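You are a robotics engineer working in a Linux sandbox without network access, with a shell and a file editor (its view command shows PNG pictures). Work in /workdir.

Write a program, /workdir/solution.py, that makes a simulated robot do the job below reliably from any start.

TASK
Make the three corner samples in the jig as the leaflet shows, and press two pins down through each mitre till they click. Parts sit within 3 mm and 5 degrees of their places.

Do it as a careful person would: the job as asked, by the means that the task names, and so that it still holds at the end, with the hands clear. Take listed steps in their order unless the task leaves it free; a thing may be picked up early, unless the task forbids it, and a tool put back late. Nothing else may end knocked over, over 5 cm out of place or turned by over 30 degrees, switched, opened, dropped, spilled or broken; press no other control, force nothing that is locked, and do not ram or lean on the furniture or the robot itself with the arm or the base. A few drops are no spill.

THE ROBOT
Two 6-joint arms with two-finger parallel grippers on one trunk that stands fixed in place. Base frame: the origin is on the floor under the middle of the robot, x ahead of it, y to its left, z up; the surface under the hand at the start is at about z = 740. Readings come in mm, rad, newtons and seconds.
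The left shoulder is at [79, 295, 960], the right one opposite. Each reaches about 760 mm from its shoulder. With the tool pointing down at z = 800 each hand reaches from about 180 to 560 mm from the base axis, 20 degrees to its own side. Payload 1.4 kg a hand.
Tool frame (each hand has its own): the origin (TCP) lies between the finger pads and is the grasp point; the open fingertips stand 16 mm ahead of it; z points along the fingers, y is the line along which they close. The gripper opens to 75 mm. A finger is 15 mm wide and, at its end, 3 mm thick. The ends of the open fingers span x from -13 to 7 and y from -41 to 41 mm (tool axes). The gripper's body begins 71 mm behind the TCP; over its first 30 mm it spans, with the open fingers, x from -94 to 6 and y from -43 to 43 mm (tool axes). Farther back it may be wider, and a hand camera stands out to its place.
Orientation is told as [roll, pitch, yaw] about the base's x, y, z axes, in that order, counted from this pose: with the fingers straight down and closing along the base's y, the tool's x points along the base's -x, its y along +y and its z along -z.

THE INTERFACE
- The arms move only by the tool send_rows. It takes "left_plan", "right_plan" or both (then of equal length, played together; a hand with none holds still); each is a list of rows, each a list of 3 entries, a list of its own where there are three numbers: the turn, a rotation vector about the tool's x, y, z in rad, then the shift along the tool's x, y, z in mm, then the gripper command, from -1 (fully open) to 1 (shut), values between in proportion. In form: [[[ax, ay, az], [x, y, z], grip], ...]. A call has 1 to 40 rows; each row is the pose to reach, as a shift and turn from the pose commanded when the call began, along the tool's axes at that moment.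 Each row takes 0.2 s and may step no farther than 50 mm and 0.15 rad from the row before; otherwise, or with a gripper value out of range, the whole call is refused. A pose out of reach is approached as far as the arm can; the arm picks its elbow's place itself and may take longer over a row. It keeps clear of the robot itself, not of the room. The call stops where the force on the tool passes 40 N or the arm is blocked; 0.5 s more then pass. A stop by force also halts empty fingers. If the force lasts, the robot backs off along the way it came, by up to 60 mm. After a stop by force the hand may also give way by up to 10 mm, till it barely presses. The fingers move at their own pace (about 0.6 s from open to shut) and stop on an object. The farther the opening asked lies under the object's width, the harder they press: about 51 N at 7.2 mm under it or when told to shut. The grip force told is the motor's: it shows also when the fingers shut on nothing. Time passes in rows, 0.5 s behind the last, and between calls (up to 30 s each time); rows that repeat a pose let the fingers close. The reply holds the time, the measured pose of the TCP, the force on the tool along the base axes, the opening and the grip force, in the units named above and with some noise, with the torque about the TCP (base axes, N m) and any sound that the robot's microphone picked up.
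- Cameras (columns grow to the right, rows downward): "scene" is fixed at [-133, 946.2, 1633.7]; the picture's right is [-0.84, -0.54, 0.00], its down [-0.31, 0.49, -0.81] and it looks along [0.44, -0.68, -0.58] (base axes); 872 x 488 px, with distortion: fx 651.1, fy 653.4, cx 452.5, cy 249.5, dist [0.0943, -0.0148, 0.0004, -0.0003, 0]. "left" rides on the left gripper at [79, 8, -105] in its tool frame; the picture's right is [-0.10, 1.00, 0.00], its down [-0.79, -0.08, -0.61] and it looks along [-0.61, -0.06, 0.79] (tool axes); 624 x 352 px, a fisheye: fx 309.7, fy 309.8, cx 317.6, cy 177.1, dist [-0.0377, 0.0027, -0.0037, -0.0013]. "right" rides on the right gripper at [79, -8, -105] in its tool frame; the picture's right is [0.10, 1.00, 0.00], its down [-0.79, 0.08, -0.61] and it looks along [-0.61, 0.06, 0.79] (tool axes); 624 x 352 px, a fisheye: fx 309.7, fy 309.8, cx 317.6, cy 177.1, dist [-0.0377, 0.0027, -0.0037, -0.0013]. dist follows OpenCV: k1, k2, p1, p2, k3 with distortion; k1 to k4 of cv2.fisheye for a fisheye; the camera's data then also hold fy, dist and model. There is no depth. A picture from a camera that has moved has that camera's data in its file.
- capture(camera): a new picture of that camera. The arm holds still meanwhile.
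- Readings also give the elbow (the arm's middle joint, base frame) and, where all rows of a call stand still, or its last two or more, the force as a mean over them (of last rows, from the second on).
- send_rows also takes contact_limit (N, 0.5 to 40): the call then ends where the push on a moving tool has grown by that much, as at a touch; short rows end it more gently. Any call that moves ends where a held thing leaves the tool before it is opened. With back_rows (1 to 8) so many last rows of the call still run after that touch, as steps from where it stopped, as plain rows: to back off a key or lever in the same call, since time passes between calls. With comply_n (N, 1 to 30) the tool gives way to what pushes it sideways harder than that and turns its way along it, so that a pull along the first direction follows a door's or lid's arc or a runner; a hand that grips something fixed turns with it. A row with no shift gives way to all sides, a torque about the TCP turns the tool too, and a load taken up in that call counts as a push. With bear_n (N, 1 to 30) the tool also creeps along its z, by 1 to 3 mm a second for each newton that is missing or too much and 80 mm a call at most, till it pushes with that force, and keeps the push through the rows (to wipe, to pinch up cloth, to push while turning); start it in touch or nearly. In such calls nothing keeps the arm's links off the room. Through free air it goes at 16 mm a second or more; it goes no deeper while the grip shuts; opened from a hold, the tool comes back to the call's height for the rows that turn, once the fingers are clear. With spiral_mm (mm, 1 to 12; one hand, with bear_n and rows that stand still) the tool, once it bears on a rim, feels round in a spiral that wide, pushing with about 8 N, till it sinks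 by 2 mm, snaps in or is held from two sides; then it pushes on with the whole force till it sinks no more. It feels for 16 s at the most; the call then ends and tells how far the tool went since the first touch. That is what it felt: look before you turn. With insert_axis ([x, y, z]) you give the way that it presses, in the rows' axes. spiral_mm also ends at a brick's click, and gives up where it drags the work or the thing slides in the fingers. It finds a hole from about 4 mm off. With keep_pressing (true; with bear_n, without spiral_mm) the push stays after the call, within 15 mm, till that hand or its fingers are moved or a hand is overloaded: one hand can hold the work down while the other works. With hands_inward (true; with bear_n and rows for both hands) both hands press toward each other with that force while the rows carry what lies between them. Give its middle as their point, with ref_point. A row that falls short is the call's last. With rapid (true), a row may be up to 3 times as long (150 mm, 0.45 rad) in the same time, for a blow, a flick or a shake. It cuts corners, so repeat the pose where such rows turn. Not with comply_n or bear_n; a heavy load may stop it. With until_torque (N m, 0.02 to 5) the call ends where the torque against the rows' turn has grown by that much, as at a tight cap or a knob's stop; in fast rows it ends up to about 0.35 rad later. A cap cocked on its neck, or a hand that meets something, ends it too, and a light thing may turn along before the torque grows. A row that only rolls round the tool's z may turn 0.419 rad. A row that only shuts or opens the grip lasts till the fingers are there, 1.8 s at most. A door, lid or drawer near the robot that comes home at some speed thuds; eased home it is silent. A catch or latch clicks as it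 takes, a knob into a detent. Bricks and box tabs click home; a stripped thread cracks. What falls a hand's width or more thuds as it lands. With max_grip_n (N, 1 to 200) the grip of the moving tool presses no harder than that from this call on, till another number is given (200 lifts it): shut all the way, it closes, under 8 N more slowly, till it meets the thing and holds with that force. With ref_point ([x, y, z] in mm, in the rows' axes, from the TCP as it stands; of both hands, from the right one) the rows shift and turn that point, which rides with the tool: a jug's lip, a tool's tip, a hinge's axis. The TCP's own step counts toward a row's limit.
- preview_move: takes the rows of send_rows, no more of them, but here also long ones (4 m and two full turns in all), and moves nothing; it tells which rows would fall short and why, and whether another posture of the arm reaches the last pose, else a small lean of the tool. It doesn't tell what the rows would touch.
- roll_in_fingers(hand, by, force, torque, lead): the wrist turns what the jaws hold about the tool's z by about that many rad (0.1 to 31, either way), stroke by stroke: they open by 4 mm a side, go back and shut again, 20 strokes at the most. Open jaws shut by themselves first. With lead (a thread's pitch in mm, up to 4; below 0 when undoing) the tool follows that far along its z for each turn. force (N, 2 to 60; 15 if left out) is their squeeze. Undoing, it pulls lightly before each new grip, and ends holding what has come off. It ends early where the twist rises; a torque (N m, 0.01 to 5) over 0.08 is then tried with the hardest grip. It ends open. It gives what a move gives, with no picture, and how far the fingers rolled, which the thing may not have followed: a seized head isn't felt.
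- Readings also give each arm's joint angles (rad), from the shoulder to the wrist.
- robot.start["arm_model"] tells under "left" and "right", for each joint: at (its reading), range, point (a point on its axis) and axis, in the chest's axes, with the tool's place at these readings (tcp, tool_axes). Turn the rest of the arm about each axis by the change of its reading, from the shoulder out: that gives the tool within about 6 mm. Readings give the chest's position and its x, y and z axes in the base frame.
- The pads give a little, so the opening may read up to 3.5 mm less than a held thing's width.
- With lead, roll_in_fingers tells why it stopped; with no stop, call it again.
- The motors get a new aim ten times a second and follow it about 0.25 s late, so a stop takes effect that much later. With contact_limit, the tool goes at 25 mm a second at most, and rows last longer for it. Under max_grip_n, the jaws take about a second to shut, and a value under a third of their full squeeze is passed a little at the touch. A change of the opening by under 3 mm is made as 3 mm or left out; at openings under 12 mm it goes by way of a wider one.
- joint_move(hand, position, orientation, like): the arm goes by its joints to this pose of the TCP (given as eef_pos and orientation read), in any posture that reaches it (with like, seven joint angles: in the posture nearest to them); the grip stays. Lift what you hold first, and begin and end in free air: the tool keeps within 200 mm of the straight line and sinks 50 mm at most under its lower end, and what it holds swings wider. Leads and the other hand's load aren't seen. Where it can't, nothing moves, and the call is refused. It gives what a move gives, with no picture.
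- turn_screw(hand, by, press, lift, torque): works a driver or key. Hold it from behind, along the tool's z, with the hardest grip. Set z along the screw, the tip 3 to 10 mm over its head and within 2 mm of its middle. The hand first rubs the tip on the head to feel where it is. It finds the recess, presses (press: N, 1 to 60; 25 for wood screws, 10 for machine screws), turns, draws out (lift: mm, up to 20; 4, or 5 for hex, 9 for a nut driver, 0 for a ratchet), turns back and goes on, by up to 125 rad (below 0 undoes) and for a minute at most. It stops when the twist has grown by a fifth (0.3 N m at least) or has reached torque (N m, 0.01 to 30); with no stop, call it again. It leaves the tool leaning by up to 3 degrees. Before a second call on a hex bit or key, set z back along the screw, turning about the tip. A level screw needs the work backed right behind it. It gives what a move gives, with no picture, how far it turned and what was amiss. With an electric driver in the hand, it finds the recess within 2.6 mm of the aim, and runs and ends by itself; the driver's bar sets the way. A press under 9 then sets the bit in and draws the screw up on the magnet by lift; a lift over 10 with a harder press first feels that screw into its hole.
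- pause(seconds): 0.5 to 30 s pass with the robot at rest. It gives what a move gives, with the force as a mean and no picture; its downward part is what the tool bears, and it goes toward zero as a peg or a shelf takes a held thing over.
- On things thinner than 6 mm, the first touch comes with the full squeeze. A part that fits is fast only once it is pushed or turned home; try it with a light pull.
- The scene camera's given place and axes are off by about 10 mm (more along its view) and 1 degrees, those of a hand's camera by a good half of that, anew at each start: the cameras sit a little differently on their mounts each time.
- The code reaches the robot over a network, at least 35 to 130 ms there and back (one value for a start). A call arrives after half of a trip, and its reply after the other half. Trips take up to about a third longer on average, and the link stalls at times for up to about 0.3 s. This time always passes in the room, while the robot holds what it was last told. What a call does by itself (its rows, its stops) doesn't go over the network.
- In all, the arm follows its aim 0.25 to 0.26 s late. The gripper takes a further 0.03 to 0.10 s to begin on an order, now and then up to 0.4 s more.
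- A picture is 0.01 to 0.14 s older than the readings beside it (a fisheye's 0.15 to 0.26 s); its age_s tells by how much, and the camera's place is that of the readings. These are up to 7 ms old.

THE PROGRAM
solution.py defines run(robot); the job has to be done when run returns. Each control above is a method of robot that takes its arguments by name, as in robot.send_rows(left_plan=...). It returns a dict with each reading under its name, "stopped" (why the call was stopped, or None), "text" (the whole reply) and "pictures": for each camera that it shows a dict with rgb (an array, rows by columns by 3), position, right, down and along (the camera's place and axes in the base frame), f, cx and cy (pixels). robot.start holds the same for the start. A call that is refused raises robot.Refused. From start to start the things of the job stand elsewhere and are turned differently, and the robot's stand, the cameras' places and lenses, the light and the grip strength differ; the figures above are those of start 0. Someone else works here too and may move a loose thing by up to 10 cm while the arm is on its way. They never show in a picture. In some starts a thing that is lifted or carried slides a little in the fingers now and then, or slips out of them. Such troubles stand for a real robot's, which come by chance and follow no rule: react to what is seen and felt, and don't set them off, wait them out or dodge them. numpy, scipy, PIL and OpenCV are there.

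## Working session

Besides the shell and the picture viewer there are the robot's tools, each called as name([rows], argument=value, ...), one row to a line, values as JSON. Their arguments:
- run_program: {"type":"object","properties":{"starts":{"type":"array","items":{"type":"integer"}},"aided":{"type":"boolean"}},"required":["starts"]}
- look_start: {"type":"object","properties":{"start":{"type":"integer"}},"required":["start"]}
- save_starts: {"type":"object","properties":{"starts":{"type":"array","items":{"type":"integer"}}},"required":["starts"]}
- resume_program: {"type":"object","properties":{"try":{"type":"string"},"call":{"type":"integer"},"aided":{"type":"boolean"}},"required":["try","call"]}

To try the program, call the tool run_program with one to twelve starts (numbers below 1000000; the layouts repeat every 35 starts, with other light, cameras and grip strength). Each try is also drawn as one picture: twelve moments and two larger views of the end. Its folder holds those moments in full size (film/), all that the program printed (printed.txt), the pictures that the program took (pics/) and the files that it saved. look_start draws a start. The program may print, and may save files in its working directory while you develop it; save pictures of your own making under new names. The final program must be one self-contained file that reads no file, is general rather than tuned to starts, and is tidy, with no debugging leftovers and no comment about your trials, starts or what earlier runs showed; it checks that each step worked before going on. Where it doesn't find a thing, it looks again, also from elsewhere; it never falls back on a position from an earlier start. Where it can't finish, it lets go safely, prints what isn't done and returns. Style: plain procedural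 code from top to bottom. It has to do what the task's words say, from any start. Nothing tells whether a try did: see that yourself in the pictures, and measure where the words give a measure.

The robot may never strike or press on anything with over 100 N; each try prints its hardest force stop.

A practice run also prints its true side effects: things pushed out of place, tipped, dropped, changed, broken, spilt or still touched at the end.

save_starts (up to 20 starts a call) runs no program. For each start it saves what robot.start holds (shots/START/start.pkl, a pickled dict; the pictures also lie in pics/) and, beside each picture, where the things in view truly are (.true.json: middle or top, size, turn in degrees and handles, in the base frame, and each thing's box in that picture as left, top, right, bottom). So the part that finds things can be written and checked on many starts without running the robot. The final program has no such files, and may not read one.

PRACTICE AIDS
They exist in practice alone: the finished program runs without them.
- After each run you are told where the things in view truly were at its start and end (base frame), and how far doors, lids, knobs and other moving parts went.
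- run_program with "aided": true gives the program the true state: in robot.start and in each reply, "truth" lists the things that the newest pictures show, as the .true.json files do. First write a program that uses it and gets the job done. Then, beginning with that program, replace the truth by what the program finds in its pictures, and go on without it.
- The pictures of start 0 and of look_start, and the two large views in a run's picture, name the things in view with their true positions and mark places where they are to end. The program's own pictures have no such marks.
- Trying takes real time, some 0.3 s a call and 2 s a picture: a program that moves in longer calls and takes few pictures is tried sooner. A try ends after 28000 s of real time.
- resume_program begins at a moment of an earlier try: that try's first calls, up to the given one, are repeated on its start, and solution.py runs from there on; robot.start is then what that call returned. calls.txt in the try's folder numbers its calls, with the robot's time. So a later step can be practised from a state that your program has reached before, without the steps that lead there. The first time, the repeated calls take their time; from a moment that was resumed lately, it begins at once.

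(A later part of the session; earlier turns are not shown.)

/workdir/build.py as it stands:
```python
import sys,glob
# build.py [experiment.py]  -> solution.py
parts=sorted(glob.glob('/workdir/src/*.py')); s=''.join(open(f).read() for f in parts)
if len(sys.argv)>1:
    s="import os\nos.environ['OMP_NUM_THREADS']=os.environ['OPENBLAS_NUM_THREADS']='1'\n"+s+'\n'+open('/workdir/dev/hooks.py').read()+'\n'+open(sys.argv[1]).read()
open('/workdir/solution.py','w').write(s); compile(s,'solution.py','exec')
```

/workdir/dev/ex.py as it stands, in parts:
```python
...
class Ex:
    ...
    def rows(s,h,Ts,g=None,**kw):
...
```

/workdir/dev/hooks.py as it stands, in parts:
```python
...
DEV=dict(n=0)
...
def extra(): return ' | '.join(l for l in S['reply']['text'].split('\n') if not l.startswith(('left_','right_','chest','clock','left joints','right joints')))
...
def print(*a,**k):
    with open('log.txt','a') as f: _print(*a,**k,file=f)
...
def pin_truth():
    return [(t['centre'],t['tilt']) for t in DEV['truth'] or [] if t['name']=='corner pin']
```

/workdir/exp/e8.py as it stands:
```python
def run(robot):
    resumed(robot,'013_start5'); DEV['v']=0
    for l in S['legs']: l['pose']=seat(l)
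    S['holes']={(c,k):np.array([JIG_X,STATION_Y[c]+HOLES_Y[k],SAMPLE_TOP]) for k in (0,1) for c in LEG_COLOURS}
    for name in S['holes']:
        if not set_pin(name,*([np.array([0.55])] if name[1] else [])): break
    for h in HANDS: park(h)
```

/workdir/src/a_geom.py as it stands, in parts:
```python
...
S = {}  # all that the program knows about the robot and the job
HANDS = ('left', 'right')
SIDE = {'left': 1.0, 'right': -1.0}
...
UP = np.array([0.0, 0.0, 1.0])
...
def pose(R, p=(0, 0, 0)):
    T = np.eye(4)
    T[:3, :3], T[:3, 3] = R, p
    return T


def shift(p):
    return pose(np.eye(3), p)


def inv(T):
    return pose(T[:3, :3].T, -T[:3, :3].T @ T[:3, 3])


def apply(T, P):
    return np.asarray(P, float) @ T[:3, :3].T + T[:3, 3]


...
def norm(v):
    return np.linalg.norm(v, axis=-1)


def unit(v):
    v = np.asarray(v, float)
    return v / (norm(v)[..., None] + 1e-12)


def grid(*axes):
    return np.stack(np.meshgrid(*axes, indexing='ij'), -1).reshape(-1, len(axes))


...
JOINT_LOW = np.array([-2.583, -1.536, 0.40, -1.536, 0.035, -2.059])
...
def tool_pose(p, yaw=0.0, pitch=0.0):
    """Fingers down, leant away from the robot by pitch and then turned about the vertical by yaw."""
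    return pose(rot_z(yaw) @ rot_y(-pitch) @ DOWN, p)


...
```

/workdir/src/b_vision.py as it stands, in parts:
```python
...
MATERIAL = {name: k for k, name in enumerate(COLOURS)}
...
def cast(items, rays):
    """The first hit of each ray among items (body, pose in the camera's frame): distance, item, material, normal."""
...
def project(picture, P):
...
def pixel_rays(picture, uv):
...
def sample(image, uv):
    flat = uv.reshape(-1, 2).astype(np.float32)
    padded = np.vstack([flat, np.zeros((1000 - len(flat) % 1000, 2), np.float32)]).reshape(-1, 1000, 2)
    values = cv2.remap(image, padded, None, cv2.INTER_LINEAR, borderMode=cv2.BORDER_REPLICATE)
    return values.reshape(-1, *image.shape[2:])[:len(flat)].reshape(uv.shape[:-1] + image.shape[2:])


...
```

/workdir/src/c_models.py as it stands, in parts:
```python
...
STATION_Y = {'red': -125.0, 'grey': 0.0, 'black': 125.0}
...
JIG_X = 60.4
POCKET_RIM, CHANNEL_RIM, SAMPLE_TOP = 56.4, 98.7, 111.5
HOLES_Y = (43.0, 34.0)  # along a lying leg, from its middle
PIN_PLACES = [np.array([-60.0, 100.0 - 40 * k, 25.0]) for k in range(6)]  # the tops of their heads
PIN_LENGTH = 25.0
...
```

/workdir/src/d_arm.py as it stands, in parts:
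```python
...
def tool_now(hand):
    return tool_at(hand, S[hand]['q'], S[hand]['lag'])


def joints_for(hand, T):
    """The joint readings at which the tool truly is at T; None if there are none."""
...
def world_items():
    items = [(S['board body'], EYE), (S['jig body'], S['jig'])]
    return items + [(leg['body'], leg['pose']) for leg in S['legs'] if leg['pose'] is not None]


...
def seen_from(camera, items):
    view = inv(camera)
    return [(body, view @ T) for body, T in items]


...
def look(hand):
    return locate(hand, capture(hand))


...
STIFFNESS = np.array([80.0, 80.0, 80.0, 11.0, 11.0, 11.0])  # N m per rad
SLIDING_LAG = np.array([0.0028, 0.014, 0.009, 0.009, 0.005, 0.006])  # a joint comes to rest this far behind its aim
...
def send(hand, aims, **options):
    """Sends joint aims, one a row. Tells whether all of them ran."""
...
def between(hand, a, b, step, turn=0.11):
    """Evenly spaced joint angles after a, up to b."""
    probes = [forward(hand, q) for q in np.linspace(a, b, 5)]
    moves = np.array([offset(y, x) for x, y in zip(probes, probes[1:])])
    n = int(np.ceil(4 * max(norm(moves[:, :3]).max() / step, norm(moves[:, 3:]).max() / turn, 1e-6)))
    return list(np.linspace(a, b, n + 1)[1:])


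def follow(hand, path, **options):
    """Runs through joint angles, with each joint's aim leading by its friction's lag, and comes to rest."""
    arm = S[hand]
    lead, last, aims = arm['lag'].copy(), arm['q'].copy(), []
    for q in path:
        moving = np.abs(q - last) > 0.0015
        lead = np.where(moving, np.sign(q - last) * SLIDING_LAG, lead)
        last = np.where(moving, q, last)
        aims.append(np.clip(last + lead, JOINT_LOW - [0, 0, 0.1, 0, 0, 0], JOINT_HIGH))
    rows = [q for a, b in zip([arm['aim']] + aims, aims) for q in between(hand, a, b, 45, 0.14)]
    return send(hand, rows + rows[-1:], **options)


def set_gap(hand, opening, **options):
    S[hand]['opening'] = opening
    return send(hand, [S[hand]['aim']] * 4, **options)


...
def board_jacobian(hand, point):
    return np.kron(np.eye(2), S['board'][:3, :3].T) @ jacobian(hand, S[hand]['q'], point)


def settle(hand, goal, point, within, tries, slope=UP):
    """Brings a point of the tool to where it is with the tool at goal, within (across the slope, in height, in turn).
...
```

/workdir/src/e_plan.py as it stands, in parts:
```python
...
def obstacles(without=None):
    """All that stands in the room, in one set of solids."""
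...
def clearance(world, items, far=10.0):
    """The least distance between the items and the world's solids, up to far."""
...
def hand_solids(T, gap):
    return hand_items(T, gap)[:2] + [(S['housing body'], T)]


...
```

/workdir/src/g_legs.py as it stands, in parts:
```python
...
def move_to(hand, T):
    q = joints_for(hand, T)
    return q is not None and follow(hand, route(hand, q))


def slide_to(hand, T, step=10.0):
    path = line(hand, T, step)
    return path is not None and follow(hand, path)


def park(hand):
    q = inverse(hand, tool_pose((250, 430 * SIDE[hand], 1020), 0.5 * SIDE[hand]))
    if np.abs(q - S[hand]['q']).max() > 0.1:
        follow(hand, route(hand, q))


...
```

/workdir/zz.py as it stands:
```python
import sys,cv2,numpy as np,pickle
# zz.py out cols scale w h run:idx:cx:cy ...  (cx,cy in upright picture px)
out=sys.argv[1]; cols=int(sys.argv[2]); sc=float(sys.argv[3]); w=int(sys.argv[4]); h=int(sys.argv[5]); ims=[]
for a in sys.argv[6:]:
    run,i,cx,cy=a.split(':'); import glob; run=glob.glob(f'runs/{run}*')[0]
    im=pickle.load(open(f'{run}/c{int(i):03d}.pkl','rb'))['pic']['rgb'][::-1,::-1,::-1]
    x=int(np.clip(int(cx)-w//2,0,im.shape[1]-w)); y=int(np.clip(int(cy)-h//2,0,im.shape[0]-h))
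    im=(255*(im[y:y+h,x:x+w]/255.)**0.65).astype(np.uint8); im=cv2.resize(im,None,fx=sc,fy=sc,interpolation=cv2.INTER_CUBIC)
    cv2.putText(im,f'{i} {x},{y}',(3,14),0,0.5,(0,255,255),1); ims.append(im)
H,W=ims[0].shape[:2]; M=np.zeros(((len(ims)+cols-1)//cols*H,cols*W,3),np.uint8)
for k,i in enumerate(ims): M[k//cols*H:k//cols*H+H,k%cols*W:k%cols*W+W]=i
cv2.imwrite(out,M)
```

View /workdir/v/a.png

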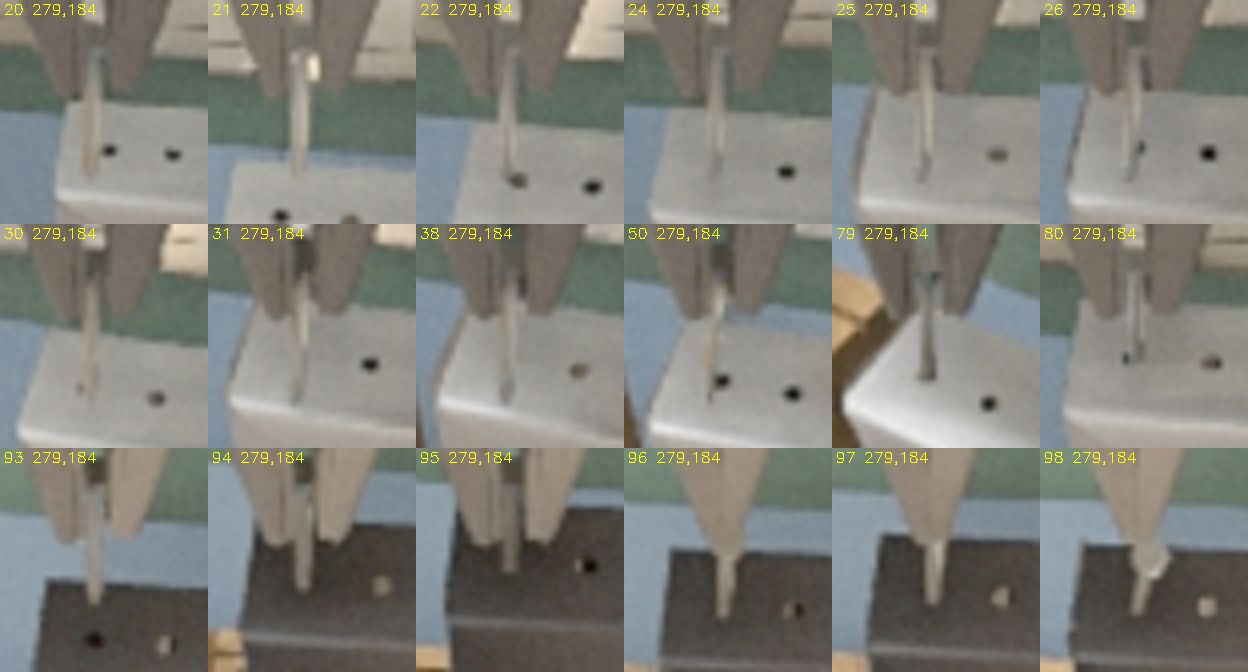

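```bash
cd /workdir
cat > src/h_pins.py <<'E'


# ---------------------------------------------------------------- seeing the pins

def summit(scores):
    """The place of the highest score, to a fraction of a cell, and that score."""
    i, j = np.array(np.unravel_index(scores[1:-1, 1:-1].argmax(), np.array(scores.shape) - 2)) + 1
    trios = scores[i - 1:i + 2, j], scores[i, j - 1:j + 2]
    return np.array([i, j]) + [np.clip((a - c) / min(a - 2 * b + c, -1e-6) / 2, -0.5, 0.5) for a, b, c in trios], scores[i, j]


def tip_scores(picture, centre, along):
    """How well a thin bar that runs along a direction ends at each half pixel about centre."""
    v, u = np.meshgrid(np.arange(-24, 24.1, 0.5), np.arange(-18, 18.1, 0.5), indexing='ij')
    uv = centre + v[..., None] * along + u[..., None] * [along[1], -along[0]]
    patch = sample(picture['soft'], uv)
    stands_out = norm((patch - median_filter(patch, (1, 23, 1))) @ (np.eye(3) * 2 - 1 / 3))
    _, who, material, _ = cast(seen_from(picture['pose'], world_items()) + picture['own'], pixel_rays(picture, uv.reshape(-1, 2)))
    seen = cv2.erode((material == MATERIAL['blue']).reshape(u.shape).astype(np.uint8), np.ones((5, 13), np.uint8)) * 1.0
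    v, u = np.meshgrid(np.arange(-9, 9.1, 0.5), np.arange(-4.5, 4.6, 0.5), indexing='ij')
    bar, flanks = np.exp(-(u / 1.5) ** 2), (np.abs(u) > 2.4) * 1.0
    end, shaft, beyond, beside = [correlate(stands_out * seen, w) / (correlate(seen, w) + 0.1 * w.sum()) for w in (
        bar * (v < 0) * (v > -3.1), bar * (v < 0), bar * (v > 0) * (v < 3.1), flanks * (v < 3))]
    scores = np.minimum(end, 1.3 * shaft) - beyond + 0.5 * (np.minimum(shaft, 1.3 * end) - 2 * beside)
    return (scores * cv2.erode(seen, np.ones((9, 1), np.uint8)))[20:-20, 18:-18]


def correct_tip(pin, rates, miss, noise):
    """Takes a measurement into what is known of a held pin's tip."""
    gain = pin['doubt'] @ rates.T @ np.linalg.inv(rates @ pin['doubt'] @ rates.T + noise ** 2 * np.eye(len(miss)))
    pin['tip'], pin['doubt'] = pin['tip'] + gain @ miss, pin['doubt'] - gain @ rates @ pin['doubt']


def loosen_tip(pin, across, along):
    shank = np.outer(*[unit(pin['tip'] - pin['head'])] * 2)
    pin['doubt'] = pin['doubt'] + across ** 2 * (np.eye(3) - shank) + along ** 2 * shank


def see_tip(hand, pin, picture):
    """Measures the held pin's tip against the blue of the board. Tells whether it was seen."""
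    view = inv(S[hand]['mount'])
    end = pin['tip'] - 1.0 * unit(pin['tip'] - pin['head'])  # the very point is too thin to show
    centre, head = project(picture, apply(view, [end, pin['head']]))
    along = unit(centre - head)
    rates = np.array([along, [along[1], -along[0]]]) @ (project(picture, apply(view, end + 0.01 * np.eye(3))) - centre).T / 0.01
    place, score = summit(tip_scores(picture, centre, along))
    print('    tip', DEV['n'], place / 2 - [14, 9], '%.0f' % score)
    DEV.setdefault('out', []).append((DEV['n'], end, None))
    if score > 10:
        correct_tip(pin, rates, place / 2 - [14, 9], 0.3)
    return score > 10


def see_hole(picture, name, pin):
    """Measures a hole in a sample's top, unless the hand or the pin hides it."""
    view, hole = inv(picture['pose']), S['holes'][name]
    shank = project(picture, apply(view @ picture['tool'], np.linspace(pin['head'], pin['tip'], 20)))
    hidden = cast(picture['own'], unit(apply(view, hole + grid([-2.5, 2.5], [-2.5, 2.5], [0]))))[1].max() >= 0
    if hidden or norm(shank - project(picture, apply(view, hole))).min() < 6.5:
        return
    patch = sample(picture['soft'], project(picture, apply(view, hole + grid(*[np.arange(-4, 4.1, 0.25)] * 2, [0]))))
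    odd = (norm(patch - np.median(patch, 0)) / norm(np.median(patch, 0))).reshape(33, 33)
    place, strength = summit((cv2.GaussianBlur(odd, (0, 0), 2.5) - cv2.GaussianBlur(odd, (0, 0), 7))[8:-8, 8:-8])
    if strength > 0.06 and np.abs(place - 8).max() < 7.4:
        S['holes'][name] = hole + np.r_[place * 0.25 - 2, 0] * min(strength / 0.2, 0.85)
    print('    hole', DEV['n'], place * 0.25 - 2, '%.2f' % strength, (S['holes'][name] - [JIG_X, STATION_Y[name[0]] + HOLES_Y[name[1]], 0])[:2])


# ---------------------------------------------------------------- handling the pins

HEAD_IN_HAND = np.array([1.5, 0.0, 11.5])
SHOULDER = np.eye(6)[1]


def pin_posture(hand, head, pitches, heights, gap):
    """The best cost, yaw and pitch for a tool that has a pin's head at a place; the cost is endless if there is none."""
    world, best = obstacles(), (np.inf, 0.0, 0.0)
    towards = head - apply(inv(S['board']), (60, 300 * SIDE[hand], 0))
    for pitch, turn in grid(pitches, [0, 0.3, -0.3, 0.6, -0.6, 1.0, -1.0]):
        yaw = np.arctan2(towards[1], towards[0]) + turn
        T = tool_pose(head, yaw, pitch) @ shift(-HEAD_IN_HAND)
        cost = 4 * pitch ** 2 + 0.3 * turn ** 2 + 0.3 * yaw ** 2
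        if cost < best[0]:
            way = [joints_for(hand, shift(height * UP) @ T) for height in heights]
            cost += np.inf if any(q is None for q in way) else max(map(posture_cost, way))
        if cost < best[0] and clearance(world, hand_solids(shift(min(heights) * UP) @ T, gap)) > 3:
            best = cost, yaw, pitch
    return best


def take_pin(hand, k, yaw, pitch):
    """Draws a pin from the strip by its head. Gives what is known of it in the tool's frame, or None."""
    arm, top = S[hand], PIN_PLACES[k]
    arm['opening'] = 14.0
    T = tool_pose(top, yaw, pitch) @ shift(-HEAD_IN_HAND)
    move_to(hand, shift(30 * UP) @ T)
    look(hand)
    slide_to(hand, T)
    for _ in range(2):
        settle(hand, T, HEAD_IN_HAND, (0.8, 0.8, 0.02), 6)
        tool = look(hand)['tool']
    head, tip = apply(inv(tool), [top, top - PIN_LENGTH * UP]) * [1, 0, 1]
    set_gap(hand, 0.0)
    slide_to(hand, shift(22 * UP) @ T, 5)
    print('  pin', k, 'gap', arm['gap'], apply(inv(tool), top))
    if not 1.0 < arm['gap'] < 5:
        return None
    S['pins'][k] = None
    pin = {'head': head, 'tip': tip, 'doubt': np.zeros((3, 3))}
    loosen_tip(pin, 1.5, 0.4)
    return pin


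def inspect_pin(hand, pin, T, y):
    """Holds the pin, turned as T is, before the blue between the strip and the jig and measures its tip."""
    ray = T[:3, :3] @ unit(pin['tip'] - S[hand]['mount'][:3, 3])
    for distance in (85, 110):
        tip = np.array([-8, y + 50 * ray[1], 0]) - distance * ray
        if move_to(hand, pose(T[:3, :3], tip) @ shift(-pin['tip'])) and see_tip(hand, pin, look(hand)):
            return True
    return False


def shoulder_fall(hand, point):
    """The way that a point of the tool rises with the shoulder, for each mm of height, and the mm that it sinks per rad."""
    rate = board_jacobian(hand, point)[:3, 1]
    return rate / rate[2], -rate[2]


def aim_pin(hand, pin, name, R, aside):
    """Holds the pin's tip where the shoulder alone will bring it down on the hole. Gives the tip's height."""
    for attempt in range(9):
        picture = look(hand)
        see_hole(picture, name, pin)
        tip, slope = apply(picture['tool'], pin['tip']), shoulder_fall(hand, pin['tip'])[0]
        miss = S['holes'][name] + aside + 4.5 * slope - tip
        across = (miss - slope * miss[2])[:2]
        if attempt == 8 or norm(across) < 0.3 + 0.04 * attempt and abs(miss[2]) < 2.5:
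            print('    aimed', attempt, DEV['n'], across)
            return tip[2] - SAMPLE_TOP
        goal = pose(R, apply(tool_now(hand), pin['tip']) + miss) @ shift(-pin['tip'])
        settle(hand, goal, pin['tip'], (0.3, 1.8, 0.06), 6, slope)
        send(hand, [S[hand]['q']])


def dip(hand, point, depth):
    """Lowers a point of the tool by the shoulder alone, softly."""
    arm = S[hand]
    leads = np.linspace(max(arm['lag'][1], SLIDING_LAG[1]), SLIDING_LAG[1] + depth / shoulder_fall(hand, point)[1], int(depth / 1.5) + 2)
    send(hand, [arm['aim'] + SHOULDER * (lead - arm['lag'][1]) for lead in leads])


def enter_hole(hand, pin, name, R, aside):
    """Sets the held pin's tip on its hole. Tells whether it went in; if not, it is lifted off again."""
    move_to(hand, pose(R, S['holes'][name] + 16 * UP) @ shift(-pin['tip']))
    dip(hand, pin['tip'], aim_pin(hand, pin, name, R, aside) + 4)
    for _ in range(2):
        tool = look(hand)['tool']
        miss = apply(tool, pin['tip']) - S['holes'][name]
        print('   dip', DEV['n'], miss, S[hand]['lag'][1], [t for t in pin_truth() if t[0][2] > 855])
        if not -2.8 < miss[2] < -1.2:
            break
        dip(hand, pin['tip'], 4.5)
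    if miss[2] < -2.8:
        return True
    correct_tip(pin, tool[2:3, :3], -miss[2:], 0.4)
    loosen_tip(pin, 0.8, 0.1)
    send(hand, [S[hand]['q'] - SHOULDER * (SLIDING_LAG[1] + 12 / shoulder_fall(hand, pin['tip'])[1])] * 2)
    return False


def pushing(hand, point, force):
    """How far the joints' aims have to lead for a point of the tool to push down with that force."""
    return -board_jacobian(hand, point)[2] * force / 1000 / STIFFNESS


def sink_pin(hand, pin, name, R):
    """Leads the entered pin on through the mitre, swaying it where it catches. Gives its head's height at the end."""
    arm, hole = S[hand], S['holes'][name]
    T = pose(R, hole) @ shift(-pin['head'])
    slide_to(hand, shift(18 * UP) @ T, 3)
    slide_to(hand, shift(10 * UP) @ T, 3)
    for turn in range(13):
        head = apply(look(hand)['tool'], pin['head']) - hole
        print('   sink', turn, head, arm['force'], [t for t in pin_truth() if t[0][2] > 853])
        if head[2] < 13.5 or turn == 12:
            return head[2]
        radius = 1.0 + 0.2 * turn
        path = [joints_for(hand, shift((radius * np.cos(a), radius * np.sin(a), head[2] - 2)) @ T) for a in (turn + np.array([0.5, 1])) * 2.1]
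        follow(hand, path, pushing(hand, pin['head'], 2.5))


def press_pin(hand, name, height, yaw, pitch):
    """Presses a standing pin home with the shut fingertips. Tells whether it clicked."""
    arm, hole = S[hand], S['holes'][name]
    spot = np.array([min(0.3 + 16 * pitch, 5.6), 0, 16])
    T = tool_pose(hole, yaw, pitch) @ shift(-spot)
    slide_to(hand, shift((height + 8) * UP) @ T)
    set_gap(hand, 0.0)
    for _ in range(2):
        look(hand)
        settle(hand, shift((height + 3.5) * UP) @ T, spot, (0.7, 1.5, 0.03), 6)
    clicked = False
    for force in (3, 7, 11, 15, 19, 23, 27, 31):
        height = apply(tool_now(hand), spot)[2] - hole[2]
        aim = joints_for(hand, shift((height - 2) * UP) @ T) + pushing(hand, spot, force)
        send(hand, between(hand, arm['aim'], aim, 6) + [aim])
        clicked = 'snap' in S['reply']['text']
        if clicked or force in (7, 31):
            print('   press', force, apply(tool_now(hand), spot) - hole, arm['force'], extra())
        if clicked:
            break
    slide_to(hand, shift(22 * UP) @ T)
    return clicked


def set_pin(name, pitches=np.arange(0, 0.91, 0.1)):
    hole = S['holes'][name]
    (cost, yaw, pitch), hand = min((pin_posture(hand, hole + PIN_LENGTH * UP, pitches, (-14, 16), 12), hand) for hand in HANDS)
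    park(HANDS[hand == 'left'])
    (_, pick_yaw, _), k = min((pin_posture(hand, top, [pitch], (0, 30), 14), k) for k, top in enumerate(S['pins']) if top is not None)
    print('pin', name, hand, 'cost %.1f yaw %.2f pitch %.2f' % (cost, yaw, pitch), 't', S['reply']['clock'])
    arm, pin = S[hand], take_pin(hand, k, pick_yaw, pitch)
    R = tool_pose(hole, yaw, pitch)[:3, :3]
    for attempt in range(8):
        inspect_pin(hand, pin, tool_pose(hole, pick_yaw, pitch), PIN_PLACES[k][1])
        if enter_hole(hand, pin, name, R, np.zeros(3)):
            break
    else:
        return False
    height = sink_pin(hand, pin, name, R)
    send(hand, [arm['q']])
    set_gap(hand, 12.0)
    clicked = height < 13.5 and press_pin(hand, name, height, yaw, pitch)
    look(hand)
    print('   clicked', clicked, DEV['n'], [t for t in pin_truth() if t[0][2] > 851])
    return clicked
E
python - <<'E'
s=open('/workdir/src/d_arm.py').read()
s=s.replace("def follow(hand, path, **options):","def follow(hand, path, extra=0.0):").replace("aims.append(np.clip(last + lead, JOINT_LOW","aims.append(np.clip(last + lead + extra, JOINT_LOW").replace("return send(hand, rows + rows[-1:], **options)","return send(hand, rows + rows[-1:])")
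open('/workdir/src/d_arm.py','w').write(s)
s=open('/workdir/exp/e8.py').read()
s+="    pickle.dump(DEV['out'],open('out.pkl','wb'))\n"
open('/workdir/exp/e8.py','w').write(s)
E
python build.py exp/e8.py
```

```text
(no output)
```

resume_program(try="013_start5", call=164, aided=true)

```text
start 5: the program ran to its end; ended at 298 s after 48 calls; force stops 0; side effects: none; picture: runs/019_start5/film.png
truly, at the start (base frame, mm): upright sample leg middle [391.0, 330.0, 799.0], turned -85.0 degrees; lying sample leg middle [287.0, -26.0, 764.0], turned 120.0 degrees; upright sample leg middle [267.0, 296.0, 799.0], turned 176.0 degrees; lying sample leg middle [280.0, 125.0, 764.0], turned 142.0 degrees; upright sample leg middle [330.0, 487.0, 799.0], turned -54.0 degrees; lying sample leg middle [297.0, -124.0, 764.0], turned -6.0 degrees; corner sample job board middle [430.0, 68.0, 757.0], turned -90.0 degrees; pinning jig middle [490.0, 68.0, 798.0], turned -90.0 degrees; keepsake button middle [283.0, 588.0, 750.0], turned -90.0 degrees; peg holder middle [283.0, 648.0, 744.0], turned -90.0 degrees
truly, at the end (base frame, mm): upright sample leg middle [490.0, 228.0, 811.0], turned -90.0 degrees; lying sample leg middle [490.0, 193.0, 846.0], turned -90.0 degrees; upright sample leg middle [490.0, 103.0, 811.0], turned -90.0 degrees; lying sample leg middle [490.0, 68.0, 846.0], turned -90.0 degrees; upright sample leg middle [490.0, -22.0, 811.0], turned -90.0 degrees; lying sample leg middle [490.0, -57.0, 846.0], turned -90.0 degrees; corner pin middle [370.0, 168.0, 761.0], turned -90.0 degrees; corner pin middle [370.0, 128.0, 761.0], turned -90.0 degrees; corner pin middle [370.0, 88.0, 761.0], turned -90.0 degrees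; corner pin middle [370.0, 48.0, 761.0], turned -90.0 degrees; corner pin middle [370.0, 8.0, 761.0], turned -90.0 degrees; keepsake button middle [283.0, 588.0, 750.0], turned -90.0 degrees; peg holder middle [283.0, 648.0, 744.0], turned -90.0 degrees
```

```bash
cd /workdir && ./L | cut -c1-130 | grep -v "    hole" | head -120
```

```text
pin ('red', 0) right cost 0.7 yaw 0.30 pitch 0.40 t 235.8
  pin 5 gap 2.7 [ 1.45 -0.2  10.98]
    tip 4 [-1.82  1.53] 32
    aimed 1 6 [-0.25  0.14]
   dip 7 [ 0.25 -0.15 -3.88] 0.014237684919941707 [([490.0, -14.0, 869.0], 3)]
   sink 0 [ 0.24  1.39 16.42] [0.8 1.3 5.1] [([491.0, -13.0, 865.0], 2)]
   sink 1 [ 0.13  1.31 16.09] [1.3 1.4 4.2] [([491.0, -13.0, 864.0], 2)]
   sink 2 [-2.16  0.07 12.62] [-0.6 -0.3  2.8] [([488.0, -14.0, 861.0], 2)]
   press 7 [-2.75 -0.8   9.04] [ 0.2 -0.1  8.3] 
   press 31 [-7.39 -4.58 -5.58] [-1.5 -2.1 31.5] 
   clicked False 13 [([490.0, -14.0, 857.0], 9)]
```

```bash
cd /workdir && python zz.py v/a.png 5 4 62 70 019:{4,5,6,7,8,9,10,11,12,13}:315:225
```

```text
(no output)
```

View /workdir/v/a.png

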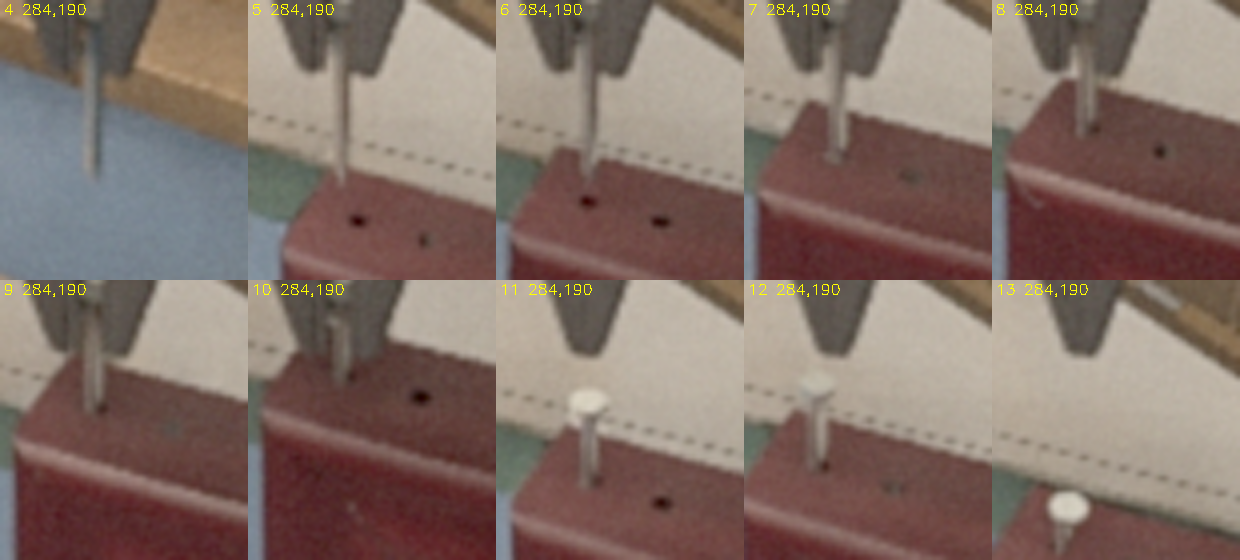

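```bash
cd /workdir && python - <<'E'
s=open('/workdir/src/h_pins.py').read()
s=s.replace("""    return -board_jacobian(hand, point)[2] * force / 1000 / STIFFNESS
""","""    return -board_jacobian(hand, point)[2] * force / 1000 / STIFFNESS * 1.13
""")
s=s.replace("""def press_pin(hand""","""def push_down(hand, T, point):
    \"\"\"Pushes harder and harder with a point of the tool that is at T. Tells whether a click was heard.\"\"\"
    arm, q = S[hand], joints_for(hand, T)
    lead = pushing(hand, point, 1.0)
    for force in (4, 8, 12, 16, 20, 24, 28, 32):
        send(hand, between(hand, arm['aim'], q + lead * force, 6) + [q + lead * force])
        print('   push', force, apply(tool_now(hand), point) - apply(T, point), arm['force'], arm['gap'], extra())
        if 'snap' in S['reply']['text']:
            break
    clicked = 'snap' in S['reply']['text']
    send(hand, between(hand, arm['aim'], joints_for(hand, shift(-5 * UP) @ T), 20))
    return clicked


def press_pin(hand""")
a=s.index("    clicked = False\n    for force in (3, 7"); b=s.index("    slide_to(hand, shift(22 * UP) @ T)\n    return clicked")
s=s[:a]+"    clicked = push_down(hand, shift((height - 2) * UP) @ T, spot)\n"+s[b:]
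s=s.replace("""    send(hand, [arm['q']])
    set_gap(hand, 12.0)
    clicked = height < 13.5 and press_pin(hand, name, height, yaw, pitch)
""","""    T = pose(R, S['holes'][name] + height * UP) @ shift(-pin['head'])
    settle(hand, T, pin['head'], (0.6, 2, 0.05), 4)
    print('   centred', apply(look(hand)['tool'], pin['head']) - S['holes'][name], [t for t in pin_truth() if t[0][2] > 851])
    clicked = push_down(hand, shift(-2 * UP) @ T, pin['head'])
    height = apply(look(hand)['tool'], pin['head'])[2] - SAMPLE_TOP
    print('   after', DEV['n'], height, [t for t in pin_truth() if t[0][2] > 851])
    send(hand, [arm['q']])
    set_gap(hand, 12.0)
    print('   open', extra())
    slide_to(hand, shift(6 * UP) @ T)
    if not clicked:
        clicked = press_pin(hand, name, height, yaw, pitch)
""")
open('/workdir/src/h_pins.py','w').write(s)
E
python build.py exp/e8.py
```

```text
(no output)
```

resume_program(try="013_start5", call=164, aided=true)

```text
start 5: the program ran to its end; ended at 881 s after 647 calls; force stops 0; side effects: none; picture: runs/020_start5/film.png
truly, at the start (base frame, mm): upright sample leg middle [391.0, 330.0, 799.0], turned -85.0 degrees; lying sample leg middle [287.0, -26.0, 764.0], turned 120.0 degrees; upright sample leg middle [267.0, 296.0, 799.0], turned 176.0 degrees; lying sample leg middle [280.0, 125.0, 764.0], turned 142.0 degrees; upright sample leg middle [330.0, 487.0, 799.0], turned -54.0 degrees; lying sample leg middle [297.0, -124.0, 764.0], turned -6.0 degrees; corner sample job board middle [430.0, 68.0, 757.0], turned -90.0 degrees; pinning jig middle [490.0, 68.0, 798.0], turned -90.0 degrees; keepsake button middle [283.0, 588.0, 750.0], turned -90.0 degrees; peg holder middle [283.0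, 648.0, 744.0], turned -90.0 degrees
truly, at the end (base frame, mm): upright sample leg middle [490.0, 228.0, 811.0], turned -90.0 degrees; lying sample leg middle [490.0, 193.0, 846.0], turned -91.0 degrees; upright sample leg middle [489.0, 103.0, 811.0], turned -90.0 degrees; lying sample leg middle [490.0, 68.0, 846.0], turned -90.0 degrees; upright sample leg middle [490.0, -22.0, 811.0], turned -90.0 degrees; lying sample leg middle [490.0, -57.0, 846.0], turned -90.0 degrees; keepsake button middle [283.0, 588.0, 750.0], turned -90.0 degrees; peg holder middle [283.0, 648.0, 744.0], turned -90.0 degrees
```

```bash
cd /workdir && ./L | cut -c1-110 | grep -v "    hole" | head -130
```

```text
pin ('red', 0) right cost 0.7 yaw 0.30 pitch 0.40 t 235.8
  pin 5 gap 2.7 [ 1.05 -0.51 10.97]
    tip 4 [-1.5   2.56] 20
    aimed 4 9 [-0.12 -0.15]
   dip 10 [-0.37 -0.07 -2.52] 0.016638328668314717 [([489.0, -14.0, 870.0], 3)]
   dip 11 [-0.93 -0.47 -4.33] 0.021448423863050015 [([488.0, -14.0, 867.0], 3)]
   sink 0 [-0.27  1.91 16.62] [1.6 2.  3.3] [([491.0, -13.0, 865.0], 3)]
   sink 1 [-0.63  1.55 15.86] [1.  1.  3.7] [([490.0, -13.0, 864.0], 3)]
   sink 2 [-0.68  1.37 15.73] [-0.3  1.5  2.2] [([490.0, -13.0, 864.0], 3)]
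   sink 3 [-1.26  1.18 12.89] [-1.3 -2.1  1.7] [([489.0, -14.0, 861.0], 3)]
   centred [-0.37  0.62 12.67] [([490.0, -14.0, 861.0], 3)]
   push 4 [-0.55 -0.03 -1.59] [-0.6  0.6  5.2] 2.7 
   push 8 [-1.19 -0.01 -3.4 ] [-0.8 -1.4  7.2] 2.7 
   push 12 [-2.24  0.23 -5.93] [ 1.5  1.3 11.7] 2.7 
   push 16 [-4.13  0.01 -7.63] [ 1.1  1.1 17.1] 2.7 
   push 20 [-5.39 -0.28 -9.22] [ 0.1  0.6 19.5] 2.7 
   push 24 [ -6.87  -0.9  -11.8 ] [ 0.1  0.8 23.8] 2.7 
   push 28 [ -8.09  -1.87 -17.55] [-0.8  0.2 25.9] 2.7 
   push 32 [ -8.69  -1.19 -18.79] [ 1.1  1.  31.6] 2.7 
   after 17 7.06352095278487 [([489.0, -13.0, 855.0], 1)]
   open 
   push 4 [-0.43  1.36  1.95] [-1.6  0.1  4.2] 0.0 
   push 8 [-2.37  0.57 -3.68] [ 0.  -0.4  7.5] 0.0 heard: snap
   clicked True 20 []
pin ('grey', 0) left cost 0.3 yaw 0.19 pitch 0.20 t 331.1
  pin 0 gap 2.7 [ 0.88  0.12 11.76]
    tip 24 [-0.24 -0.06] 56
    aimed 3 28 [-0.   -0.03]
   dip 29 [-0.94  0.38 -1.8 ] 0.019923446516618037 [([490.0, 111.0, 871.0], 1)]
   dip 30 [-1.57  0.59 -4.79] 0.017220165919916264 [([490.0, 111.0, 868.0], 2)]
   sink 0 [-0.17 -0.49 17.13] [ 1.6 -0.4  3. ] [([491.0, 110.0, 865.0], 2)]
   sink 1 [-0.55 -0.29 16.9 ] [ 1.7 -0.8  2.7] [([490.0, 111.0, 865.0], 1)]
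   sink 2 [-0.86 -0.18 16.81] [-1.5  0.4  3.3] [([490.0, 111.0, 865.0], 1)]
   sink 3 [-0.09 -0.15 16.73] [-2.8  1.4  3. ] [([491.0, 111.0, 865.0], 1)]
   sink 4 [-0.88  0.27 10.1 ] [-0.4 -0.5  1.4] [([490.0, 111.0, 858.0], 1)]
   centred [-0.11  0.46 10.24] [([491.0, 111.0, 858.0], 1)]
   push 4 [-0.02  0.72  1.61] [ 2.6 -0.4  5.9] 2.7 
   push 8 [-0.09  0.75  0.04] [ 0.7 -1.   9.3] 2.7 
   push 12 [-1.68  0.84 -4.05] [-0.6 -0.6 11. ] 2.7 
   push 16 [-2.43  1.21 -5.36] [-0.4 -0.4 16.2] 2.7 
   push 20 [-2.09  1.9  -6.37] [ 0.3 -0.5 20.5] 2.7 
   push 24 [-4.54  1.1  -8.78] [-1.   0.7 23.4] 2.7 
   push 28 [ -4.79   2.48 -11.44] [ 1.3 -0.1 27.4] 2.7 
   push 32 [ -5.59   3.28 -15.29] [ 1.  -1.1 31.2] 2.7 
   after 37 5.151659419227798 [([488.0, 112.0, 853.0], 2)]
   open 
   push 4 [-0.65  0.31  2.37] [ 1.  -1.1  6.6] 0.0 
   push 8 [-1.25  0.4  -1.56] [-1.2  0.   7.1] 0.0 heard: snap
   clicked True 40 []
pin ('black', 0) left cost 0.1 yaw 0.16 pitch 0.10 t 405.2
  pin 2 gap 2.7 [ 1.67  0.07 12.96]
    tip 44 [-0.7  -0.42] 49
    aimed 3 48 [0.01 0.04]
   dip 49 [-1.84  0.22 -6.52] 0.006916492260987006 [([489.0, 236.0, 867.0], 3)]
   sink 0 [-0.84 -0.43 14.79] [1.7 0.  1.4] [([490.0, 236.0, 863.0], 0)]
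   sink 1 [-1.36 -0.08 14.37] [ 0.8 -0.4  2.6] [([490.0, 236.0, 862.0], 0)]
   sink 2 [-1.78 -0.31 12.68] [-0.5  1.2  1.3] [([489.0, 236.0, 861.0], 0)]
   centred [ 0.02 -0.16 13.71] [([491.0, 236.0, 862.0], 0)]
   push 4 [-1.49 -0.74 -0.19] [ 2.2 -0.2  4.4] 2.7 
   push 8 [-1.4   0.53 -2.25] [ 1.5 -0.1  8.5] 2.7 
   push 12 [-1.9  -0.81 -4.16] [-0.1  0.2 11.4] 2.7 
   push 16 [-1.94  0.78 -8.81] [-0.4  0.1 14.6] 2.7 
   push 20 [-2.54 -0.82 -9.71] [ 0.2 -0.5 17.8] 2.7 
   push 24 [ -2.55   0.53 -10.99] [ 0.   0.7 22.1] 2.7 
   push 28 [ -4.21   1.25 -12.88] [ 0.9  1.  26.8] 2.7 
   push 32 [ -5.43   2.41 -17.69] [ 1.6  0.7 28. ] 2.7 
   after 54 3.673754286073631 [([488.0, 237.0, 852.0], 1)]
   open 
   push 4 [-1.12  0.16  2.07] [ 2.3 -0.4  7.3] 0.0 
   push 8 [-1.42  0.53 -0.35] [1.6 0.5 9.3] 0.0 heard: snap
   clicked True 57 []
pin ('red', 1) right cost 1.3 yaw 0.28 pitch 0.55 t 485.2
  pin 4 gap 2.7 [ 0.79 -0.01 11.41]
    tip 61 [1.3  1.55] 24
    aimed 1 63 [-0.15  0.27]
   dip 64 [ 0.2  -0.18  0.15] 0.024665695126571796 [([491.0, -22.0, 873.0], 3)]
    tip 65 [-0.37  0.11] 22
    aimed 8 74 [-0.21  0.45]
   dip 75 [ 0.58 -0.13  0.06] 0.020477086865661298 [([492.0, -22.0, 873.0], 1)]
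    tip 76 [ 0.46 -0.11] 24
    aimed 6 83 [-0.15  0.11]
   dip 84 [0.36 0.15 0.06] 0.0205174655707685 [([492.0, -22.0, 873.0], 3)]
    tip 85 [-0.54 -0.01] 26
    aimed 1 87 [ 0.23 -0.19]
   dip 88 [-1.88 -1.04 -4.87] 0.01370289351594356 [([489.0, -23.0, 868.0], 3)]
   sink 0 [ 0.62  1.66 16.36] [-2.2 -0.8  4.4] [([491.0, -22.0, 864.0], 2)]
   sink 1 [ 0.25  0.98 16.08] [1.3 1.  4.2] [([491.0, -22.0, 864.0], 2)]
   sink 2 [-0.29  0.66 16.04] [1.6 1.3 3.8] [([490.0, -23.0, 864.0], 2)]
   sink 3 [-0.32  0.65 16.  ] [-2.  -1.4  2.9] [([490.0, -23.0, 864.0], 2)]
   sink 4 [ 0.22  0.75 16.01] [0.6 1.4 2.7] [([491.0, -22.0, 864.0], 2)]
   sink 5 [ 0.08  0.76 16.01] [1.5 1.7 3.9] [([491.0, -22.0, 864.0], 2)]
   sink 6 [-0.95  0.64 10.44] [-1.3 -1.7  1.5] [([490.0, -23.0, 858.0], 2)]
   centred [-0.24 -0.23 10.65] [([490.0, -23.0, 859.0], 2)]
   push 4 [-0.5   0.97  0.69] [ 0.2 -0.8  5.4] 2.7 
   push 8 [-0.8   0.25 -1.47] [1.5 0.9 9.1] 2.7 
   push 12 [-2.54  0.11 -3.92] [-1.2  0.2 11.8] 2.7 
   push 16 [-4.38  0.44 -5.24] [-0.2  0.9 17.3] 2.7 
   push 20 [-6.08 -1.29 -8.41] [-1.  -0.8 20.5] 2.7 
   push 24 [ -7.96  -1.5  -13.44] [-0.2  0.1 24.8] 2.7 
   push 28 [ -8.62  -2.17 -15.45] [-0.2  2.2 28.7] 2.7 
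   push 32 [ -9.77  -1.38 -16.9 ] [ 0.3  0.5 31.6] 2.7 
   after 97 7.612052826573276 [([490.0, -22.0, 856.0], 1)]
   open 
   push 4 [ 0.19 -0.34  1.95] [0.4 0.  7.1] 0.0 
   push 8 [-3.11 -0.93 -4.04] [-0.3  0.2  6.8] 0.0 heard: snap
   clicked True 100 []
pin ('grey', 1) left cost 1.3 yaw -0.13 pitch 0.55 t 669.0
  pin 1 gap 2.7 [ 0.9  -0.51 11.2 ]
    tip 104 [-0.16  1.54] 24
    aimed 7 112 [0.03 0.03]
   dip 113 [-0.91  0.4  -2.12] 0.01624573324456202 [([490.0, 102.0, 871.0], 1)]
   dip 114 [-1.8   0.85 -6.08] 0.01433356038947986 [([490.0, 102.0, 867.0], 1)]
   sink 0 [ 2.15 -1.58 15.99] [0.5 0.3 2.9] [([491.0, 101.0, 866.0], 4)]
   sink 1 [ 0.5  -1.02 14.44] [ 1.2 -0.5  1.6] [([490.0, 102.0, 864.0], 4)]
   sink 2 [ 0.63 -1.29 14.41] [-0.5  0.2  3.5] [([490.0, 101.0, 864.0], 4)]
   sink 3 [ 1.67 -1.39 14.38] [-1.3  1.   3. ] [([491.0, 101.0, 864.0], 5)]
   sink 4 [ 0.47 -1.01 14.41] [ 2.1 -0.5  3.8] [([490.0, 102.0, 864.0], 4)]
   sink 5 [ 0.6  -1.31 14.38] [-0.8  1.3  1.7] [([490.0, 101.0, 864.0], 4)]
   sink 6 [ 2.39 -1.56 14.34] [-1.8  1.2  2.6] [([492.0, 101.0, 864.0], 4)]
   sink 7 [ 0.44 -0.56 14.43] [ 1.4 -0.9  3.8] [([490.0, 102.0, 864.0], 4)]
   sink 8 [ 0.72 -1.62 14.37] [1.2 1.8 3.5] [([490.0, 101.0, 864.0], 4)]
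   sink 9 [ 1.65 -1.31 14.31] [-1.1  0.5  2.6] [([491.0, 101.0, 864.0], 5)]
   sink 10 [ 0.38 -0.47 14.33] [ 1.2 -1.   3.4] [([490.0, 102.0, 864.0], 4)]
   sink 11 [ 0.6  -1.17 14.31] [-1.8  1.   2.9] [([490.0, 101.0, 864.0], 4)]
   sink 12 [ 2.49 -1.71 14.15] [-1.6  1.2  3.4] [([492.0, 101.0, 864.0], 5)]
   centred [ 1.2  -0.87 14.53] [([490.0, 102.0, 864.0], 5)]
   push 4 [-0.4  -1.37 -0.49] [ 0.9 -0.6  4.3] 2.7 
   push 8 [-1.86 -0.18 -5.1 ] [ 0.8 -1.   6.5] 2.7 
   push 12 [-3.17  0.34 -6.76] [ 1.7 -0.8 10.7] 2.7 
   push 16 [-4.27  0.42 -8.16] [ 1.2 -0.5 14.7] 2.7 
```

```bash
cd /workdir && ./L | cut -c1-110 | grep -v "    hole" | tail -n +131
```

```text
   push 20 [ -5.99   0.25 -10.53] [ 0.9 -0.7 17.7] 2.7 
   push 24 [ -7.6    1.09 -13.6 ] [ 1.4 -0.9 22.8] 2.7 
   push 28 [ -8.02   3.05 -17.85] [ 3.1 -0.8 25.7] 2.7 
   push 32 [ -8.99   2.99 -19.19] [ 3.3 -1.9 29.6] 2.7 
   after 129 7.715948488016892 [([490.0, 102.0, 858.0], 2)]
   open 
   push 4 [ 0.04 -1.24  3.52] [-2.5  1.   6.5] 0.0 
   push 8 [-4.1  -0.5   0.35] [-0.1 -0.7  9.5] 0.0 
   push 12 [-8.69  1.4  -7.27] [-1.  -0.5 11.6] 0.0 heard: snap
   clicked True 132 []
pin ('black', 1) left cost 1.2 yaw -0.16 pitch 0.55 t 788.1
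  pin 3 gap 2.7 [ 1.22  0.7  11.81]
    tip 136 [-0.18 -1.47] 23
    aimed 4 141 [-0.12 -0.28]
   dip 142 [-1.38  0.38 -4.82] 0.011957064597847011 [([490.0, 226.0, 868.0], 5)]
   sink 0 [ 0.43 -0.78 16.77] [-2.2  0.2  4.7] [([491.0, 226.0, 864.0], 2)]
   sink 1 [-0.8  -0.1  12.45] [0.4 0.7 1.9] [([489.0, 227.0, 860.0], 2)]
   centred [-0.36  0.11 13.91] [([490.0, 227.0, 862.0], 2)]
   push 4 [-1.63 -0.24  1.4 ] [ 1.3 -0.3  2.9] 2.7 
   push 8 [-2.24  0.46 -2.1 ] [ 0.1 -0.4  6.9] 2.7 
   push 12 [-4.01  0.02 -4.24] [ 0. -1.  9.] 2.7 
   push 16 [-5.19  0.01 -7.1 ] [ 0.8 -0.5 16. ] 2.7 
   push 20 [-7.48  0.35 -9.85] [-0.4  0.8 18.8] 2.7 
   push 24 [ -9.23   0.38 -14.54] [ 1.1 -0.3 23.1] 2.7 
   push 28 [-10.17  -0.3  -16.03] [ 3.4  0.1 25.7] 2.7 
   push 32 [-10.34   2.12 -16.97] [ 2.6  0.5 27.9] 2.7 
   after 146 6.749485401662298 [([489.0, 228.0, 855.0], 2)]
   open 
   push 4 [-4.37 -0.74 -0.52] [-1.2  0.1  5.2] 0.0 
   push 8 [-5.79  0.12 -2.56] [0.5 0.5 7.8] 0.0 
   push 12 [-8.22  0.03 -6.02] [-1.9 -0.2 10.8] 0.0 heard: snap
   clicked True 149 []
```

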